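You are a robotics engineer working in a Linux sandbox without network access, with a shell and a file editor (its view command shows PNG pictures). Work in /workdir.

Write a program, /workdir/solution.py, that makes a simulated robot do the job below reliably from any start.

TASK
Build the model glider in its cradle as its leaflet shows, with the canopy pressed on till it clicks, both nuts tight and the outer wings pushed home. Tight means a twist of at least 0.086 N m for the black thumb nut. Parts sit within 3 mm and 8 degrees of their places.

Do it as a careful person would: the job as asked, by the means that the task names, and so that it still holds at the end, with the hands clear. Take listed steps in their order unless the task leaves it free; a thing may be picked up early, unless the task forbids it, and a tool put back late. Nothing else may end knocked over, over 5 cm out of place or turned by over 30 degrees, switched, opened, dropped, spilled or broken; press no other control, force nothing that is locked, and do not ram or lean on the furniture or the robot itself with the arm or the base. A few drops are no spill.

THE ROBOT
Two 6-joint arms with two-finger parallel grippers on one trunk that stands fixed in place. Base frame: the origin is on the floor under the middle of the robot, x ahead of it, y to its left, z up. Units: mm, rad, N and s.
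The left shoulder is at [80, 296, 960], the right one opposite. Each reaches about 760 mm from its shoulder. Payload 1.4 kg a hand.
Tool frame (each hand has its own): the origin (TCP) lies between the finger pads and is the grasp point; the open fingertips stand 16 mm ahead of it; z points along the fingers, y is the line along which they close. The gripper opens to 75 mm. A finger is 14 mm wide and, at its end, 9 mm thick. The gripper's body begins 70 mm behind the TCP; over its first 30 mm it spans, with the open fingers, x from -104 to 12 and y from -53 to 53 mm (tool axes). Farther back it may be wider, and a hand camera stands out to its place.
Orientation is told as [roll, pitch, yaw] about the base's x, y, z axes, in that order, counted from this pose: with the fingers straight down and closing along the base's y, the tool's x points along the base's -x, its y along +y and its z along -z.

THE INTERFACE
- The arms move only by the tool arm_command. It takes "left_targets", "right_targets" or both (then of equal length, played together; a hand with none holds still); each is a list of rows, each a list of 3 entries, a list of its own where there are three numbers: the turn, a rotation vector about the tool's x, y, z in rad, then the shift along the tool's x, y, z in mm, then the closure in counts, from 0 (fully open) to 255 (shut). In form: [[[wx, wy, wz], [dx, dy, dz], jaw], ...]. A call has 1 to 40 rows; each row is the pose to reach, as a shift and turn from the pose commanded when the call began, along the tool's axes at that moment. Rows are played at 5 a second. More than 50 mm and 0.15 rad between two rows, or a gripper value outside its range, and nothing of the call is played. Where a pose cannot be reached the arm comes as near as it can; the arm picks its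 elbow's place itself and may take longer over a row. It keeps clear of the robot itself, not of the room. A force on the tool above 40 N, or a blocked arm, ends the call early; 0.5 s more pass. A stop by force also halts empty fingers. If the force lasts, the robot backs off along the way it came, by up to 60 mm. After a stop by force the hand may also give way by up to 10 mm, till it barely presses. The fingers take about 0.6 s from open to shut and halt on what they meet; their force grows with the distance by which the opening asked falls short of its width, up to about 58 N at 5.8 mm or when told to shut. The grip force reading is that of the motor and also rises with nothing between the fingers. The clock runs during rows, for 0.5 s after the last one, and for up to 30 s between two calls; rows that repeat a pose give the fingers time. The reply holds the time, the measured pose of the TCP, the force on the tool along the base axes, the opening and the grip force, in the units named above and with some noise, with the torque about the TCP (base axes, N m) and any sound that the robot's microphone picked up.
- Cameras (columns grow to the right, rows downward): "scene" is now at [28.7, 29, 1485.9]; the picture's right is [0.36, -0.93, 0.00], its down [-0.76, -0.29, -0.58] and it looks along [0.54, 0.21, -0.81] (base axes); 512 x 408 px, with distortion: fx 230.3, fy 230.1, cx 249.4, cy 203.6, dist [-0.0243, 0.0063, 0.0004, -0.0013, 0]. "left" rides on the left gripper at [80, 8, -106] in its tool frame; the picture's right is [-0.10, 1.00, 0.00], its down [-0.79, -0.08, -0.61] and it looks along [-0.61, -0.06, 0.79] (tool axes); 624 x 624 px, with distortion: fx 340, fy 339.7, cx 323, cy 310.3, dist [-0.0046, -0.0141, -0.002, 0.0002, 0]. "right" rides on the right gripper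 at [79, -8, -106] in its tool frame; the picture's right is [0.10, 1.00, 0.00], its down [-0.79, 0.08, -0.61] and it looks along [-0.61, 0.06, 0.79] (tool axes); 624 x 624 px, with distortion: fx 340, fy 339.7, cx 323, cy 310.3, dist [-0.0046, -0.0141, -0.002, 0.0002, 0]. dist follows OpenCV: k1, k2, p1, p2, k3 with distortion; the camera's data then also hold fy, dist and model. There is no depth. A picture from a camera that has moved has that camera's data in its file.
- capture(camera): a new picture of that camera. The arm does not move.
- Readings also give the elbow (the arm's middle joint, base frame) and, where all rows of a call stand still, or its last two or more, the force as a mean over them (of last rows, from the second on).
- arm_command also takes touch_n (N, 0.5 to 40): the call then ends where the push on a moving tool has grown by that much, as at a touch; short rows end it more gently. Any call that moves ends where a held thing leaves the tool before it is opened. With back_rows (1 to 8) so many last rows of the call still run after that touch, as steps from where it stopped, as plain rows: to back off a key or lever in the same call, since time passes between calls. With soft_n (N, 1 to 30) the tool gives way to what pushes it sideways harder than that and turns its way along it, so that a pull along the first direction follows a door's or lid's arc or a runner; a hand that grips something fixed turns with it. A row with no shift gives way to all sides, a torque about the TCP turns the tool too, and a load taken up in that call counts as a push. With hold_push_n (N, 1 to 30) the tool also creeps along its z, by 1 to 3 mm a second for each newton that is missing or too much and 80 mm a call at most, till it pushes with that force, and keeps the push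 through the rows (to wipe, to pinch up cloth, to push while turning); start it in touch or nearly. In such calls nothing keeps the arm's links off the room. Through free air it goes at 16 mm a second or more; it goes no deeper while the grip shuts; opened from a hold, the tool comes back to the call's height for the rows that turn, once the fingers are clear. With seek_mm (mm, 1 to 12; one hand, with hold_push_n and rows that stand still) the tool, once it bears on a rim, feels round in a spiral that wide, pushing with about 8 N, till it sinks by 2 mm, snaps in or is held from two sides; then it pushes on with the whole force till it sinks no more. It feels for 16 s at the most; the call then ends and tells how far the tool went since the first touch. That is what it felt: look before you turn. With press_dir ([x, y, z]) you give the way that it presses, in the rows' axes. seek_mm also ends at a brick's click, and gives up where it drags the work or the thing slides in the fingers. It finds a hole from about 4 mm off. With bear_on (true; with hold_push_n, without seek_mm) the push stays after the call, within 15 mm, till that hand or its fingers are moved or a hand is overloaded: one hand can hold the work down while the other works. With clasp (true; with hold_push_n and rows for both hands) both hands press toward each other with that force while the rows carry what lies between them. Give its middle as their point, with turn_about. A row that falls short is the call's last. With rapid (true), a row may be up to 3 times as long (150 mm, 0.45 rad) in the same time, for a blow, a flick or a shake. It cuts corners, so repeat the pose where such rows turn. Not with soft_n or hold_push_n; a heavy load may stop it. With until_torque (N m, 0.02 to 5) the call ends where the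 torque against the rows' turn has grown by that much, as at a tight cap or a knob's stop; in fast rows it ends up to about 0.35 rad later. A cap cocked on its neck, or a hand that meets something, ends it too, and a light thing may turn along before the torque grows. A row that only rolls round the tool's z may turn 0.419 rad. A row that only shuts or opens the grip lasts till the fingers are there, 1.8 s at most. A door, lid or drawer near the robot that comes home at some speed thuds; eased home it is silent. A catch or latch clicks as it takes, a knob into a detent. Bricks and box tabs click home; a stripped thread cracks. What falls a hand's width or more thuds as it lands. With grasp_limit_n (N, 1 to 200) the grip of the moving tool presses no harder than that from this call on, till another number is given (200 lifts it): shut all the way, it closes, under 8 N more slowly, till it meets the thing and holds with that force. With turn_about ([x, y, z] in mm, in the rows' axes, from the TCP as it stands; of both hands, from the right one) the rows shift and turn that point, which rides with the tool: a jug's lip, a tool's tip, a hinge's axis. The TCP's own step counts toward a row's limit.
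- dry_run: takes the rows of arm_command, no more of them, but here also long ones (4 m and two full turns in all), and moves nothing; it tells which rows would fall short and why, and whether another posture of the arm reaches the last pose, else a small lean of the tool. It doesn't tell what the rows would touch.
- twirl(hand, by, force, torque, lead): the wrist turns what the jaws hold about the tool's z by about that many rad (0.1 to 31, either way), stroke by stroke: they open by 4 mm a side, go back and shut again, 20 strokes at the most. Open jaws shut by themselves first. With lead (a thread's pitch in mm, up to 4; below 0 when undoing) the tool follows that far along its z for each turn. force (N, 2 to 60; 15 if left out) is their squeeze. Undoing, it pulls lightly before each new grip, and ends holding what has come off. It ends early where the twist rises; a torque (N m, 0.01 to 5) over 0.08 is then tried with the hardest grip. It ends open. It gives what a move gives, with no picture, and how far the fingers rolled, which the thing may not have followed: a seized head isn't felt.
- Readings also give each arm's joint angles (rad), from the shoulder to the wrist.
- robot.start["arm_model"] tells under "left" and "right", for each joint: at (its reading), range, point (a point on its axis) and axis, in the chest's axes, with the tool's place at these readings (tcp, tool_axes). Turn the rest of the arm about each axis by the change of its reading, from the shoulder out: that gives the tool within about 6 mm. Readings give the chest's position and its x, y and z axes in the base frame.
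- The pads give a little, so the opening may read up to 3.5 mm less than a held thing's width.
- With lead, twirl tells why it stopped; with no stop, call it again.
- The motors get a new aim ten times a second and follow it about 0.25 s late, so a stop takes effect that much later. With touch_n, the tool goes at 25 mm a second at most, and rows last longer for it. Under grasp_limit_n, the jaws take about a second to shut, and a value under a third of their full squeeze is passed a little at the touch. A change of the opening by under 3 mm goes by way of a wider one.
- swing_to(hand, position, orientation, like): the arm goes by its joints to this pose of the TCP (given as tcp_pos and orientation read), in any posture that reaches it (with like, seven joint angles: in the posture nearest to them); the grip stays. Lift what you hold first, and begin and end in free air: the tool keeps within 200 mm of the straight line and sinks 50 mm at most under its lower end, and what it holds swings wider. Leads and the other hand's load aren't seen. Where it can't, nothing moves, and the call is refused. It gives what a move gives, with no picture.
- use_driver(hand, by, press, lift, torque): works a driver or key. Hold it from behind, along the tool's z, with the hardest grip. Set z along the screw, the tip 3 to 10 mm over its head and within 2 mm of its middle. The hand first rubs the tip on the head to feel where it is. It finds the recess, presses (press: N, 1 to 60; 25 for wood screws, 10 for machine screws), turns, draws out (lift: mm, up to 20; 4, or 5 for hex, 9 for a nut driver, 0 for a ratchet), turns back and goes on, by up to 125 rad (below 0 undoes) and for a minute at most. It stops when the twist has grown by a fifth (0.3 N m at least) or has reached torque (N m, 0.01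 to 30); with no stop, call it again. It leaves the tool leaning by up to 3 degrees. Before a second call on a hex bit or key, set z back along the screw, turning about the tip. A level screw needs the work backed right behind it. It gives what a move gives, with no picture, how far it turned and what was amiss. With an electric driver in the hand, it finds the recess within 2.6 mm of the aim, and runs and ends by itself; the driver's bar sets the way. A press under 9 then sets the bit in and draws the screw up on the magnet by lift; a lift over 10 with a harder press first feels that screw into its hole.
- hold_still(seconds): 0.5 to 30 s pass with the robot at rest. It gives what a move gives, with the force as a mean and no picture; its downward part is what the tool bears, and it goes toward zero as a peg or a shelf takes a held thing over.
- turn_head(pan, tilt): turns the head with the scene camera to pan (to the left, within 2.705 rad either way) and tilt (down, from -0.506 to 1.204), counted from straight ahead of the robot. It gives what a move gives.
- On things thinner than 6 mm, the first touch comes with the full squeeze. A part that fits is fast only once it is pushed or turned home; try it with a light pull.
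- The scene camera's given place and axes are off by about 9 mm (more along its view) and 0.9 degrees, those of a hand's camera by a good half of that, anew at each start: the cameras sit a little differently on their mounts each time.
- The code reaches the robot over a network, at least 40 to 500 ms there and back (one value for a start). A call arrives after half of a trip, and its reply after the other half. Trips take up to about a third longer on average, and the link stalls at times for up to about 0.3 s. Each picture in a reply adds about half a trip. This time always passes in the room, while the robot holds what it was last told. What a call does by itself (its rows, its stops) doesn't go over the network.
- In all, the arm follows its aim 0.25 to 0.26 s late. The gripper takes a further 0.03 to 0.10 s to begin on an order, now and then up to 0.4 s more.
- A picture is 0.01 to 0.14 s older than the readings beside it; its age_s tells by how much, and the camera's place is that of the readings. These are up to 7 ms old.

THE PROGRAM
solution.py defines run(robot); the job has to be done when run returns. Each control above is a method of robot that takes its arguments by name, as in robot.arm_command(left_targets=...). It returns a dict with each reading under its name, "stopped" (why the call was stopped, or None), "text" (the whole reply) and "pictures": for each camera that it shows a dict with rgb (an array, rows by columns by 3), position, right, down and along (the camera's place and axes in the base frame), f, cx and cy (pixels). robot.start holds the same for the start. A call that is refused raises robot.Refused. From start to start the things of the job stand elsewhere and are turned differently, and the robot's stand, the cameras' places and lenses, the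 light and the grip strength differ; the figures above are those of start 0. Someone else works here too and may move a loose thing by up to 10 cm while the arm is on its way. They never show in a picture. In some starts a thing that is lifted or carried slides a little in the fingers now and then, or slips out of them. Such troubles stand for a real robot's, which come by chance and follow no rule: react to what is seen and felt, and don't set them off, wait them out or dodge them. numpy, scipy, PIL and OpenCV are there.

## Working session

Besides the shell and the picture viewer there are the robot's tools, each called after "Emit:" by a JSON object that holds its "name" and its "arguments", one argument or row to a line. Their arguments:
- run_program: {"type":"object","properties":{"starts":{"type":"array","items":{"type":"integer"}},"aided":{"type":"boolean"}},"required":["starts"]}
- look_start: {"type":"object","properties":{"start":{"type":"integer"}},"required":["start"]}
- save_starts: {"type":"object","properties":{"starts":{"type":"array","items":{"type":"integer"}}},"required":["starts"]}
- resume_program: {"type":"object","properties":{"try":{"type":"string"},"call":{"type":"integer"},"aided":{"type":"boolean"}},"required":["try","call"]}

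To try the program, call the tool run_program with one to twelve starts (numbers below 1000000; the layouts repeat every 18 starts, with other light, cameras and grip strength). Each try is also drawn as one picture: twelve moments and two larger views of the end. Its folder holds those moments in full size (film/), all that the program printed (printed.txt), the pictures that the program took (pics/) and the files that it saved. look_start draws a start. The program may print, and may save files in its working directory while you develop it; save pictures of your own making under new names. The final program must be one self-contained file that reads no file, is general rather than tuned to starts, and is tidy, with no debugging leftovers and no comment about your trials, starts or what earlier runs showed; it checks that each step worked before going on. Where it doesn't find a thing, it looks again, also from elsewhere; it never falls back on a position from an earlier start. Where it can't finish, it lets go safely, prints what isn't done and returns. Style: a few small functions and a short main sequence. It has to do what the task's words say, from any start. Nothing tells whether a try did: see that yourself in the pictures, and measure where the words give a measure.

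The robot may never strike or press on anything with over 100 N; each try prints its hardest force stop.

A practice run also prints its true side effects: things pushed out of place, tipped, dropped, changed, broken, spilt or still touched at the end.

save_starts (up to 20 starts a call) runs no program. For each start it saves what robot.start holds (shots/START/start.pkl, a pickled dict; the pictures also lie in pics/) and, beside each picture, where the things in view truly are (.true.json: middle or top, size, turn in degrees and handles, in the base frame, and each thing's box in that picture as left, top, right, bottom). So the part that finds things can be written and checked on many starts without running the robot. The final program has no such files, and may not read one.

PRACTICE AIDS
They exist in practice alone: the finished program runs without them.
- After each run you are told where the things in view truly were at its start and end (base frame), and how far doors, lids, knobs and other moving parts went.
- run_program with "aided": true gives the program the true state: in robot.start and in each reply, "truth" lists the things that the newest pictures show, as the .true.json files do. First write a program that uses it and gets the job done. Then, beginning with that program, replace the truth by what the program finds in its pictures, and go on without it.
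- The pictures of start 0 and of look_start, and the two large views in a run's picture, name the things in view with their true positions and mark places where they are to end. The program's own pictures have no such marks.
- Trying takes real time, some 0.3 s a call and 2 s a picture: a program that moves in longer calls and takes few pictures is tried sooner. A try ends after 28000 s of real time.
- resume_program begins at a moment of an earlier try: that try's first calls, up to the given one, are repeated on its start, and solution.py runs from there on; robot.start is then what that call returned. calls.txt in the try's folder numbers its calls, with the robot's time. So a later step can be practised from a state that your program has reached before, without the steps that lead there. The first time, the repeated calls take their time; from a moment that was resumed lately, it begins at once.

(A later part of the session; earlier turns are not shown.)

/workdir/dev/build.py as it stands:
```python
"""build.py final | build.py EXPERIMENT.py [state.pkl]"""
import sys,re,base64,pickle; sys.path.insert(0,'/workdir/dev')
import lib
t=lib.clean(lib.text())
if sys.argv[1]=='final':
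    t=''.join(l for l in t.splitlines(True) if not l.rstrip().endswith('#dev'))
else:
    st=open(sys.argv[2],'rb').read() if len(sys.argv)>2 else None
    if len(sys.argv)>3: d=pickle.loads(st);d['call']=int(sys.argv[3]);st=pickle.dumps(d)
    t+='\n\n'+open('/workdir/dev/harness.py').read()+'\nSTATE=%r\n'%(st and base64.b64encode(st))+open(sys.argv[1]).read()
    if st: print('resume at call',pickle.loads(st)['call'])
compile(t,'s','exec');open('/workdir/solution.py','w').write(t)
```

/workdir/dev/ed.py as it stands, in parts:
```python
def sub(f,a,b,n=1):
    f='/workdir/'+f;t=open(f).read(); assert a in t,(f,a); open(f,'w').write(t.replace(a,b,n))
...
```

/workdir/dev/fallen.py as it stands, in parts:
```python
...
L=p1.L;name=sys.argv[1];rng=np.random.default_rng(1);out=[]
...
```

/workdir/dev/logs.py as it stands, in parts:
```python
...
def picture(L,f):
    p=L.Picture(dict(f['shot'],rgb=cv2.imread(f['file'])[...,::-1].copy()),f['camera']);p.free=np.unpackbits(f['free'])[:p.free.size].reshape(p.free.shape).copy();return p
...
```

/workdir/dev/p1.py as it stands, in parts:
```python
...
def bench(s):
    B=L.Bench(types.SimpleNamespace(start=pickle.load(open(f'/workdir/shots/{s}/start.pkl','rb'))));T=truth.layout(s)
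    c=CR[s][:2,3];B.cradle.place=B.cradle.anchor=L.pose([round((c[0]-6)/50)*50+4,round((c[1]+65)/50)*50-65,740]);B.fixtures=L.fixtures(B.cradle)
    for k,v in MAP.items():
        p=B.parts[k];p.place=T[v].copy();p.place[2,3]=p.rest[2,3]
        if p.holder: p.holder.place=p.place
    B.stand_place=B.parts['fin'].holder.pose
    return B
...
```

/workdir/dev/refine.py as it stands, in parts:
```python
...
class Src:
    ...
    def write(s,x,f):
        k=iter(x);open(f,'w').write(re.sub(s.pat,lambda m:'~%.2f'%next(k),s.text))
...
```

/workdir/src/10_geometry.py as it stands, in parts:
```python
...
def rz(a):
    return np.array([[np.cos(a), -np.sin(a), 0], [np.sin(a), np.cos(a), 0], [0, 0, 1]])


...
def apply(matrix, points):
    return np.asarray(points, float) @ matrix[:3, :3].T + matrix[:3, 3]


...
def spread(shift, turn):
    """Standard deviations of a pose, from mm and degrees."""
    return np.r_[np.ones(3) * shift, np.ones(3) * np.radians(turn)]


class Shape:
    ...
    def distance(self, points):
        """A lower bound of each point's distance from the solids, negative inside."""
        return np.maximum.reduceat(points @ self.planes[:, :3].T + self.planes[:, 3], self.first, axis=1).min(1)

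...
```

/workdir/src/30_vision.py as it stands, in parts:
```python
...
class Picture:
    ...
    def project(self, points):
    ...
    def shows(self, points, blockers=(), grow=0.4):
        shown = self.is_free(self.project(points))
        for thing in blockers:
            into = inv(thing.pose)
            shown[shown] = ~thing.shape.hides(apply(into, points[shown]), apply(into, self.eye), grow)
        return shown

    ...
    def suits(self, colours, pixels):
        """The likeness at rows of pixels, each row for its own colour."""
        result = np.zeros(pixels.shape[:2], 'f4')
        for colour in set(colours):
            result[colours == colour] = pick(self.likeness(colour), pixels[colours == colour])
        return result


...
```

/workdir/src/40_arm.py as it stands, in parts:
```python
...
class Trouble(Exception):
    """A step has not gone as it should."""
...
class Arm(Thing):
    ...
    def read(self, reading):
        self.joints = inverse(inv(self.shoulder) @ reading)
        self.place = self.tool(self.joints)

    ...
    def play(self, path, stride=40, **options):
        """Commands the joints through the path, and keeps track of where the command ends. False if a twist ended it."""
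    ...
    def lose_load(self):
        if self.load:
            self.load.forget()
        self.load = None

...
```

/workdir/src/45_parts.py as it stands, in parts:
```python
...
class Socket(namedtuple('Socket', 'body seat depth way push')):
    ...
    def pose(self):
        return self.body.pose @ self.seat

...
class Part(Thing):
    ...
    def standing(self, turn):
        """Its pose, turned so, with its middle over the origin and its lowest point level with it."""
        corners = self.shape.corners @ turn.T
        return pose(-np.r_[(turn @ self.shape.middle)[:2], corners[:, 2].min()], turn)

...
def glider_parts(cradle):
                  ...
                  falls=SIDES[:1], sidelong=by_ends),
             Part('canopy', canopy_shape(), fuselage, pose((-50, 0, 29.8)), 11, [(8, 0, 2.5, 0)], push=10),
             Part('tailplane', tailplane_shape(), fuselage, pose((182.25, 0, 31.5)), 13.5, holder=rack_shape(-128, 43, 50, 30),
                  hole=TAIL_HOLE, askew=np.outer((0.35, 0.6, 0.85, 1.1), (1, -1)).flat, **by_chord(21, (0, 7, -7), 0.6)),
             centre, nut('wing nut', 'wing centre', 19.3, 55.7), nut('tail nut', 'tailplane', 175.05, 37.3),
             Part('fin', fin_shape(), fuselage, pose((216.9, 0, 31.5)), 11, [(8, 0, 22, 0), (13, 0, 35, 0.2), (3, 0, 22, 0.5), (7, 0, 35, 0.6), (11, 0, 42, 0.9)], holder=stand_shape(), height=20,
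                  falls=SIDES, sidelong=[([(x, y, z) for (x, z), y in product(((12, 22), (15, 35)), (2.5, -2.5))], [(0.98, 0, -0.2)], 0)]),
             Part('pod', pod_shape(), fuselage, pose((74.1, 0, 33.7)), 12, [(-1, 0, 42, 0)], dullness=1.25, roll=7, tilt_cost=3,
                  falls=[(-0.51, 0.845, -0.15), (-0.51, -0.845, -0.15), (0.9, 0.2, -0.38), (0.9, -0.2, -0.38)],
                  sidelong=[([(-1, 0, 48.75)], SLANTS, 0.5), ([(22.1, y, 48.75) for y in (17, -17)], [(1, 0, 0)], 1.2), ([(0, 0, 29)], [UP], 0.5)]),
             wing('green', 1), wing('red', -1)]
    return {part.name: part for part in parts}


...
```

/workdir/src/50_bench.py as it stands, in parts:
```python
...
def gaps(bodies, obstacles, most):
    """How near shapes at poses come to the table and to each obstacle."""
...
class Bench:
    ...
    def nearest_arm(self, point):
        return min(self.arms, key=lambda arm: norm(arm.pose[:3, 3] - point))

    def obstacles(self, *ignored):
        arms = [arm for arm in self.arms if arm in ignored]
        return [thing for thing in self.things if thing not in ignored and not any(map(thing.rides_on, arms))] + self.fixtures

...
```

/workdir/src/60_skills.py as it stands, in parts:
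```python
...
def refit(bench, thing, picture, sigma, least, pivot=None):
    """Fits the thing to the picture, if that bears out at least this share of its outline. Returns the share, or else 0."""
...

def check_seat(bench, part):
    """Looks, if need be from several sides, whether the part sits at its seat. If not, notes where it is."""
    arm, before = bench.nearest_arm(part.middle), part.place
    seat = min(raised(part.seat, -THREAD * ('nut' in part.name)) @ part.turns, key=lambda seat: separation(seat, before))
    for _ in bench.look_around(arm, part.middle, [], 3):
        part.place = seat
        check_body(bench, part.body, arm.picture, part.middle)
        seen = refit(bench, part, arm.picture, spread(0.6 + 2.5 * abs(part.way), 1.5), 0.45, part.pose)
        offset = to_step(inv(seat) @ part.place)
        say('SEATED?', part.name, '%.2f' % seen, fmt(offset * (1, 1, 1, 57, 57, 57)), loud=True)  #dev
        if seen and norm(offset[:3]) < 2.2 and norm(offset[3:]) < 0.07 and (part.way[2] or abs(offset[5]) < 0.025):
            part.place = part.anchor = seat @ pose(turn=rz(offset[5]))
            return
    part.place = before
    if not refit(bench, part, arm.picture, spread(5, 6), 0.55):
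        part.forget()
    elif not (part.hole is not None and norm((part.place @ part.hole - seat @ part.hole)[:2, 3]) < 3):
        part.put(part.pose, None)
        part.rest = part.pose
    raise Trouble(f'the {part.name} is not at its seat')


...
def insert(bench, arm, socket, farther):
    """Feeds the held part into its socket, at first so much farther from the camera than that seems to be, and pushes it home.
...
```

```bash
cd /workdir; export OMP_NUM_THREADS=1; cat dev/ed.py | head -20; python3 - <<'E'
import sys; sys.path.insert(0,'dev')
from ed import *
sub('src/45_parts.py',"(0.9, 0.2, -0.38), (0.9, -0.2, -0.38)],","(0.9, 0.2, -0.38), (0.9, -0.2, -0.38), (-0.95, 0, -0.3)],")
sub('src/45_parts.py',"([(22.1, y, 48.75) for y in (17, -17)], [(1, 0, 0)], 1.2), ","")
sub('src/60_skills.py','''def check_seat(bench, part):''','''def top_colour(bench, part, picture):
    """How much of the colour of the part's top the picture shows there. An empty hole can have a part's outline, but not that."""
    shape = part.shape
    top = np.flatnonzero((shape.skin_normal[:, 2] > 0.5) & (shape.distance(shape.skin) > -0.2))
    top = top[picture.shows(apply(part.pose, shape.skin[top]), bench.obstacles(part))]
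    return len(top) and picture.suits(shape.skin_colour[top], picture.project(apply(part.pose, shape.skin[top]))[:, None]).mean()


def check_seat(bench, part):''')
sub('src/60_skills.py','''    arm, before = bench.nearest_arm(part.middle), part.place
''','''    def shows(sigma, least, pivot=None):
        return refit(bench, part, arm.picture, sigma, least, pivot) and (part.name != 'weight' or top_colour(bench, part, arm.picture) > 0.48)

    arm, before = bench.nearest_arm(part.middle), part.place
''')
sub('src/60_skills.py',"seen = refit(bench, part, arm.picture, spread(0.6 + 2.5 * abs(part.way), 1.5), 0.45, part.pose)","seen = shows(spread(0.6 + 2.5 * abs(part.way), 1.5), 0.45, part.pose)")
sub('src/60_skills.py',"if not refit(bench, part, arm.picture, spread(5, 6), 0.55):","if not shows(spread(5, 6), 0.55):")
E
cat dev/p1.py; cat dev/mock.py; sed -n '/^def weight_shape/,/^def canopy/p' src/20_models.py
```

```text
def sub(f,a,b,n=1):
    f='/workdir/'+f;t=open(f).read(); assert a in t,(f,a); open(f,'w').write(t.replace(a,b,n))
def fn(f,name,new):
    """replace a top-level function, or a method if the new text is indented"""
    import re
    f='/workdir/'+f;t=open(f).read();ind='    ' if new.startswith('    ') else ''
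    m=re.search(r'^%sdef %s\(.*?(?=\n+%s\S|\n+\S|\Z)'%(ind,name,ind),t,re.S|re.M);assert m,name
    open(f,'w').write(t[:m.start()]+new.rstrip('\n')+t[m.end():]+('' if t[m.end():] else '\n'))
import sys,time,pickle; sys.path.insert(0,'/workdir/dev')
import lib,truth,numpy as np,types
L=lib.load(99);CR=pickle.load(open('/workdir/dev/cr.pkl','rb'))
MAP={'fuselage':'fuselage','battery':'battery','weight':'weight','canopy':'canopy','tailplane':'tailplane','wing centre':'centre','wing nut':'nut','tail nut':'nut2','fin':'fin','pod':'pod','green wing':'green','red wing':'red'}
def bench(s):
    B=L.Bench(types.SimpleNamespace(start=pickle.load(open(f'/workdir/shots/{s}/start.pkl','rb'))));T=truth.layout(s)
    c=CR[s][:2,3];B.cradle.place=B.cradle.anchor=L.pose([round((c[0]-6)/50)*50+4,round((c[1]+65)/50)*50-65,740]);B.fixtures=L.fixtures(B.cradle)
    for k,v in MAP.items():
        p=B.parts[k];p.place=T[v].copy();p.place[2,3]=p.rest[2,3]
        if p.holder: p.holder.place=p.place
    B.stand_place=B.parts['fin'].holder.pose
    return B
def desc(P,part):
    if not P: return 'NONE'
    T=P.goal@P.grip.tool;G=P.grip.tool;lean=np.arcsin(abs(G[2,1]))
    return '%s%.1f t%.0f'%(P.arm.name[0],P.cost,np.degrees(np.arcsin(-G[2,0]/np.cos(lean))))+(' @%.0f l%.0f'%(L.apply(G,[0,0,11])[1],np.degrees(lean))+' y%.0f'%np.degrees(L.heading(P.goal)) if part.name in('tailplane','wing centre') else '')
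if __name__=='__main__':
  for s in eval(sys.argv[1]):
    B=bench(s);o=[];t0=time.time()
    for k,p in B.parts.items():
        P=L.plan_stopover(B,p,False)
        if P: o.append('*%s>(%d,%d,%d) %s'%(k[:6],*P.goal[:2,3],np.degrees(L.heading(P.goal)),desc(P,p)));p.place=P.goal
    t1=time.time()
    for k,p in B.parts.items():
        P=L.best_plan(B.arms,p,p.pose,p.goal@p.seatings,p.entry,B.obstacles(p))
        if not P or P.cost>3.2 or k in('tailplane','wing centre'): o.append(k[:6]+':'+desc(P,p))
        if k=='tailplane' and P and P.goal[2,3]>p.goal[2,3]+1:
            p.put(P.goal,p.body);a,t=L.plan_twist(B,p);o[-1]+=' tw%s t%.0f y%.0f'%(a.name[0],np.degrees(np.arcsin(-t[2,0])),np.degrees(L.heading(t[:3,:3]@L.DOWN)))
        p.put(p.goal,p.body)
    print(s,'%.0f+%.0fs'%(t1-t0,time.time()-t1),' | '.join(o),flush=True)
def state(run,tag):
    """a bench as a dev run saved it"""
    st=pickle.load(open('/workdir/runs/%s/state_%s.pkl'%(run.replace('_','_start'),tag),'rb'));B=bench(0)
    every={t.name:t for t in [B.cradle,*B.arms,*B.parts.values(),*[p.holder for p in B.parts.values() if p.holder]]}
    for a in B.arms: vars(a).update(st['arms'][a.name])
    for p in B.parts.values(): p.forget()
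    for n,(place,parent) in st['things'].items(): every[n].place=every[n].anchor=place;every[n].parent=every.get(parent)
    B.fixtures=L.fixtures(B.cradle);return B
"""mock.py "layouts": runs the main sequence on a contact-free, picture-free mock robot"""
import sys,time,pickle,types,traceback; sys.path.insert(0,'/workdir/dev')
import p1,numpy as np
from scipy.spatial.transform import Rotation as R
L=p1.L;L.fmt=lambda v,n=1:'['+' '.join('%.*f'%(n,x) for x in v)+']'
OUT=[]
def say(*a,loud=False):
    if a[0] in('TROUBLE','SKIP','STOPOVER','WRENCH','POKE','PRESS') : OUT.append(' '.join(map(str,a[:5 if a[0]=='STOPOVER' else 9])))
    if a[0]=='PLAN' and float(a[3])>6: OUT.append(' '.join(map(str,a[1:])))
    if a[0]=='stroke': OUT.append('st %s%s'%a[1:3])
L.say=say;L.fit=lambda *a,**k:1.0;L.STATE=1
def look(s):
    s.picture=copy.copy(PIC);s.picture.camera=s.pose@s.mount;return s.picture
import copy;PIC=L.Picture(pickle.load(open("/workdir/shots/0/start.pkl","rb"))["pictures"]["left"],np.eye(4));PIC.cover=lambda t:None;PIC.free[400:]=0;L.Arm.look=look

L.insert=lambda b,arm,s,f:(setattr(arm,'clicked',True),arm.stir(s.tool(arm,s.depth),np.eye(3)[:2]*5),arm.line_to(s.tool(arm,0)),True)[3];L.FRICTION*=0
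_take=L.grasp
def take(b,p,a,g): b.robot.w=g.width-1;_take(b,p,a,g);b.robot.w=16.5
L.grasp=take
class Fake:
    def __init__(s,B): s.B=B;s.cmd={a.name:a.shoulder@L.forward(a.joints) for a in B.arms};s.w=16.5;s.rows=s.calls=s.turn=0
    def arm_command(s,rapid=False,until_torque=None,**k):
        (key,rows),=k.items();h=key.split('_')[0];arm=s.B.arms[h=='right'];T0=prev=s.cmd[h];s.calls+=1;s.rows+=len(rows);stop=None
        for w,d,j in rows:
            T=T0@L.from_step(np.r_[d,w]);st=L.to_step(L.inv(prev)@T);f=3 if rapid else 1
            assert np.linalg.norm(st[:3])<50*f and np.linalg.norm(st[3:])<.15*f,'row too long'
            if L.leeway(L.inverse(L.inv(arm.shoulder)@T))<0: OUT.append('LIMIT')
            prev=T
            if until_torque:
                s.turn+=1
                if s.turn%60>56: stop='torque grew';break
        s.cmd[h]=T
        return {'text':'','stopped':stop,h+'_tcp_pos':T[:3,3],h+'_orientation':R.from_matrix(T[:3,:3]@L.DOWN).as_euler('xyz'),h+'_width':s.w if 75*(1-j/255)<s.w-1.5 else 75*(1-j/255),h+'_wrist_force':[0]*3,h+'_ft_torque':[0]*3}
L.Arm.clicked=property(lambda s:True,lambda s,v:None);L.Arm.renew_aim=lambda s:None;Fake.Refused=KeyError;L.print=lambda *a:OUT.append(' '.join(a))
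def ck(b,p):
    p.n=getattr(p,'n',0)+1
    if p.n==2: p.place=p.seat@L.raised(L.swivel(0.1),5)
    if p.n==3: p.place=p.seat
L.check_askew=ck
_B=L.Bench
for s in eval(sys.argv[1]):
    L.Bench=_B;B=p1.bench(s);B.robot=F=Fake(B);OUT.clear();t0=time.time();L.Bench=lambda r:B
    for a in B.arms: a.robot=F
    B.find_cradle=lambda:0;B.calibrate=lambda a:0;B.survey=lambda w:len(w)>1 or (_ for _ in ()).throw(L.Trouble('survey'))
    try: L.run(F)
    except Exception: OUT.append(traceback.format_exc()[-600:])
    print(s,'%.0fs %d calls'%(time.time()-t0,F.calls),' | '.join(OUT),flush=True)
def weight_shape():
    """The weight, whose bright side mirrors the mat."""
    return Shape([('olive', upright(0, (0, 5.5), (1.5, 7), (22, 7))), ('brass', upright(0, (22, 7), (22.5, 7), (24, 5.5)))])


def nut_shape():
    return Shape([('black', upright(0, (0, 7.9), (1, 8.9), (10, 8.9), (11, 7.9)))])


def rack_shape(front, rear, half, rail):
    """A holder's plate and its two rails, under a part that lies on them."""
    return Shape([('', box(front, rear, -half, half, -18, -12))]
                 + [('', box(front + 5, rear - 5, y - 4, y + 4, -12, 0)) for y in (rail, -rail)])


def trestle_shape():
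    """The fuselage's holder, under the fuselage."""
    cheeks = [box(x, x + 20, y, y + 8, 0, 16) for x, y in product((-60, 36), (-26, 18))]
    return Shape([('', block) for block in (box(-61, 189, -26, 26, -16, 0), box(165, 189, -15, 15, 0, 16), *cheeks)])


def stand_shape():
    """The fin's holder with its spare slot, under the fin."""
    return Shape([('wood', box(-25, 25, -20, 100, -20, 0))], [('hole', oblong(-10.3, 10.3, 3.3, 0) + SPARE_SLOT, UP)])


def finger_shape(side):
    """A finger in the tool's frame, with the jaws shut."""
    sections = ((16, -6.6, 5.7, 0.3, 2.7), (2.2, -18.6, 5.8, 0.35, 5.0), (-12.8, -31.9, 5.9, 1.15, 7.7), (-54.4, -68.7, 6.2, 3.5, 25.0))
    corners = np.array([(x, side * y, z) for z, far, near, inner, outer in sections for x in (far, near) for y in (inner, outer)])
    return Shape([('', corners[k:k + 8]) for k in (0, 4, 8)] + [('', box(-97, 6.2, -25 * side, 26 * side, -64, -55))],
                 [('hole', corners[[2, 6, 14, 15, 11, 3]], (1, 0, 0)), ('hole', corners[[0, 4, 12, 14, 6, 2]], (0, -side, 0))])


def hand_shape():
    """The gripper's body, the wrist and the camera on its stalk, in the tool's frame."""
    camera = apply(pose((80, 0, -106), ry(-0.66)), box(-15, 15, -24, 24, -28, 0))
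    return Shape([('black', box(-104, 12, -53, 53, -100, -62)), ('', upright(-44, (-200, 70), (-125, 70), (-100, 35), count=8)),
                  ('black', camera), ('', box(0, 85, -20, 20, -140, -112))])
```

```bash
cd /workdir; export OMP_NUM_THREADS=1; python3 - <<'E'
t=open('dev/mock.py').read()
t=t.replace('''"""mock.py "layouts": runs''','''"""mock2.py "layouts": with forced drops, runs''')
t=t.replace("if a[0] in('TROUBLE',","if a[0] in('PINNED','TROUBLE',")
t=t.replace("_B=L.Bench\n",'''_B=L.Bench;rng=np.random.default_rng(5);_in=L.put_in;TODO=[]
def put_in(b,arm,sock):
    p=arm.load
    if p.name in TODO and sock.body is p.body:
        TODO.remove(p.name);arm.jaw=0;arm.play([arm.aim]);arm.lose_load();raise L.Trouble('forced drop')
    _in(b,arm,sock)
L.put_in=put_in
def survey(B,w):
    if len(w)>1: return
    p=w[0];c=p.last_seen[-1]
    for _ in range(300):
        turn=p.falls[rng.integers(len(p.falls))]
        p.rest=L.pose((0,0,740))@p.standing(turn);p.place=L.pose((*(c[:2]+rng.uniform(-1,1,2)*(40+_/2)),0),L.rz(rng.uniform(-.5,.5) if p.shape.radius>40 and p.name!='pod' else rng.uniform(-3.14,3.14)))@p.rest
        if L.gaps([(p.shape,p.place)],B.obstacles(p),5)[1:].min()>3: break
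    p.seen_from=p.middle+(-100,0,300)
L.top_colour=lambda *a:1
''')
t=t.replace("B.survey=lambda w:len(w)>1 or (_ for _ in ()).throw(L.Trouble('survey'))","B.survey=lambda w:survey(B,w);TODO[:]=[['pod','battery'],['pod','weight','red wing'],['pod','canopy','tail nut'],['tailplane','wing nut'],['wing centre','green wing'],['fin']][s%6]")
open('dev/mock2.py','w').write(t)
t=open('dev/mock.py').read()
if 'top_colour' not in t: open('dev/mock.py','w').write(t.replace("_B=L.Bench\n","_B=L.Bench;L.top_colour=lambda *a:1\n"))
E
(python3 dev/mock2.py "(0,1,2)" > /tmp/mk0.txt 2>&1; python3 dev/fallen.py pod 9 4 >> /tmp/mk0.txt 2>&1) & (python3 dev/mock2.py "(3,4,5)" > /tmp/mk1.txt 2>&1;  python3 dev/fallen.py pod 18 >> /tmp/mk1.txt 2>&1); wait; cat /tmp/mk0.txt /tmp/mk1.txt | cut -c1-1300
```

```text
0 48s 391 calls STOPOVER pod left 1.1 [474.0 351.3 740.0 0.0 0.0 1.6] | STOPOVER fin left 1.4 [610.8 271.0 760.0 0.0 0.0 0.3] | STOPOVER tailplane None 0.0 [0.0 0.0 0.0 0.0 0.0 1.0] | WRENCH left -2.0 [-4 6 18 -20 -36 -54] [0.00 0.00 0.00 0.00 0.00 0.84] | WRENCH right -3.1 [-4 7 17 -22 -41 -53] [0.00 0.00 0.00 0.00 0.00 0.12] | TROUBLE battery forced drop | PINNED battery 2 [533.9 198.4 749.0] [0.00 -1.00 0.00] nominal | STOPOVER battery left 7.1 [454.0 243.0 749.0 -1.6 0.0 0.0] | battery left 7.2 [0 -12 32 37 37 -84]  | POKE left 1.9 [-14 44 3 -28 -34 -75] | PRESS left [-14 -1 24 3 -40 10] | st left24 | st left17 | TROUBLE pod forced drop | PINNED pod 2 [437.5 345.6 756.7] [-0.90 0.20 0.38] nominal
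1 36s 420 calls STOPOVER battery left 0.9 [434.0 285.0 740.0 0.0 0.0 3.1] | STOPOVER canopy left 2.2 [414.0 365.0 740.0 0.0 0.0 1.6] | STOPOVER pod left 1.1 [474.0 201.3 740.0 0.0 0.0 1.6] | STOPOVER fin left 1.4 [613.2 231.0 760.0 0.0 0.0 0.1] | TROUBLE weight forced drop | PINNED weight 2 [344.8 470.8 752.0] [0.00 0.00 1.00] nominal | POKE right 2.6 [-12 -52 3 39 -37 87] | PRESS left [-14 0 24 0 -40 0] | st left24 | st left14 | fin left 6.1 [3 0 57 0 -50 0]  | TROUBLE pod forced drop | PINNED pod 2 [452.4 199.9 769.0] [0.00 0.00 1.00] nominal | STOPOVER pod left 1.2 [394.0 341.3 740.0 0.0 0.0 1.6] | TROUBLE red wing forced drop | PINNED red wing 2 [295.0 -20.1 745.0] [0.00 0.00 1.00] nominal
2 19s 362 calls STOPOVER fin left 1.6 [594.0 73.4 760.0 0.0 0.0 0.1] | TROUBLE canopy forced drop | PINNED canopy 2 [475.0 123.1 750.6] [0.00 0.00 1.00] nominal | POKE right 2.5 [-12 -52 3 33 -31 88] | PRESS right [-14 -1 24 3 -40 10] | st right24 | TROUBLE tail nut forced drop | PINNED tail nut 2 [551.1 126.4 745.5] [0.00 0.00 1.00] nominal | st right11 | TROUBLE pod forced drop | PINNED pod 2 [666.2 160.4 769.0] [0.00 0.00 1.00] nominal
pod 0(453) l3.2[5>64] 1s | 1(548) l3.3[29>68] 0s | 2(559) NONE SO l1.6[32>32]z9 l1.7[11>59] 2s | 3(435) l1.7[11>59] 0s | 4(392) l1.8[39>30n] 0s | 5(445) l5.4[38>68] 0s | 6(441) l2.9[39>59] 0s | 7(289) r2.1[39>59] 1s | 8(568) NONE SO l2.4[19>19]z9 l1.7[11>59] 1s
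3 10s 106 calls STOPOVER fin left 1.3 [530.4 176.9 760.0 0.0 0.0 0.5] | TROUBLE tailplane forced drop | PINNED tailplane 2 [685.6 -173.9 742.9] [0.00 0.00 1.00] nominal | TROUBLE tailplane neither arm can bring the tailplane to its seat | PINNED tailplane 1 [725.4 -166.2 742.9] [0.00 0.00 1.00] nominal | TROUBLE tailplane neither arm can bring the tailplane to its seat | PINNED tailplane 1 [737.9 -185.5 742.9] [0.00 0.00 1.00] nominal | TROUBLE tailplane neither arm can bring the tailplane to its seat | PINNED tailplane 1 [739.2 -220.0 742.9] [0.00 0.00 1.00] nominal | TROUBLE tailplane neither arm can bring the tailplane to its seat | PINNED tailplane 1 [746.3 -240.8 742.9] [0.00 0.00 1.00] nominal | TROUBLE tailplane neither arm can bring the tailplane to its seat | PINNED tailplane 1 [786.0 -209.0 742.9] [0.00 0.00 1.00] nominal | TROUBLE tailplane neither arm can bring the tailplane to its seat | PINNED tailplane 1 [772.6 -202.3 742.9] [0.00 0.00 1.00] nominal | TROUBLE tailplane neither arm can bring the tailplane to its seat | PINNED tailplane 1 [739.7 -186.9 742.9] [0.00 0.00 1.00] nominal | TROUBLE tailplane neither arm can bring the tailplane to its seat | PINNED tailplane 1 [741.4 -167.9 742.9] [0.00 0.00 1.00] nominal | TROUBLE tailplane neither arm can bring the tailp
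4 27s 376 calls STOPOVER tail nut left 3.0 [444.0 275.0 740.0 -0.0 -0.0 -2.9] | STOPOVER pod left 1.5 [421.4 172.4 740.0 0.0 0.0 0.8] | STOPOVER fin left 1.2 [557.2 171.0 760.0 0.0 0.0 0.1] | POKE right 1.6 [-14 -44 3 12 -39 33] | PRESS left [-14 0 24 0 -35 0] | TROUBLE wing centre forced drop | PINNED wing centre 2 [280.6 -289.3 745.0] [0.00 0.00 1.00] nominal | st left24 | st left18 | TROUBLE green wing forced drop | PINNED green wing 2 [389.9 172.4 745.0] [0.00 0.00 1.00] nominal
5 27s 364 calls STOPOVER canopy left 2.6 [504.0 425.0 740.0 0.0 0.0 1.6] | STOPOVER fin left 1.1 [565.0 236.3 760.0 0.0 0.0 -0.0] | POKE left 2.4 [-12 52 3 -27 -26 -90] | PRESS left [-13 0 24 0 -30 0] | st left24 | st left21 | TROUBLE fin forced drop | PINNED fin 2 [620.5 260.0 773.4] [0.00 0.00 1.00] nominal | TROUBLE fin neither arm can bring the fin to its seat | PINNED fin 2 [596.4 277.9 743.0] [0.00 -1.00 0.00] nominal | TROUBLE fin neither arm can bring the fin to its seat | PINNED fin 2 [575.7 285.6 773.4] [0.00 0.00 1.00] nominal | STOPOVER fin left 1.5 [464.0 396.2 751.0 0.0 0.0 1.6]
pod 0(449) NONE SO NONE 8s | 1(531) NONE SO NONE 6s | 2(654) NONE SO l3.0[22>22]z8 r2.9[52>62] 1s | 3(389) l3.1[36>60] 0s | 4(401) NONE SO l3.2[20>20]z8 r6.1[57>41] 7s | 5(482) NONE SO l2.9[17>17]z7 l3.0[31>60] 1s | 6(426) NONE SO l2.8[17>17]z7 l3.9[31>60] 4s | 7(322) l3.0[36>60] 0s | 8(568) NONE SO l4.0[19>19]z7 l3.0[36>60] 2s | 9(451) NONE SO l3.0[9>9]z7 l2.9[36>60] 1s | 10(492) NONE SO NONE 10s | 11(468) NONE SO l2.8[23>23]z7 l3.1[31>60] 2s | 12(503) NONE SO l3.1[20>20]z8 r2.8[52>62] 1s | 13(455) NONE SO l3.0[9>9]z7 l2.9[36>60] 1s | 14(388) NONE SO l2.9[22>22]z8 r2.9[41>60] 1s | 15(341) NONE SO l2.9[22>22]z8 r3.7[41>60] 2s | 16(440) NONE SO l3.1[10>10]z8 r2.9[41>60] 2s | 17(627) l3.0[47>61] 0s
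```

```bash
cd /workdir; export OMP_NUM_THREADS=1; cp -r src old/src_032; rm -rf dev/slots; mkdir dev/slots; python3 dev/build.py dev/x7.py; python3 -c "import ast;ast.parse(open('solution.py').read())"; wc solution.py; df -h /workdir | tail -1
```

```text
  2292  15616 124451 solution.py
/dev/vda        252G   12G   70G  15% /
```

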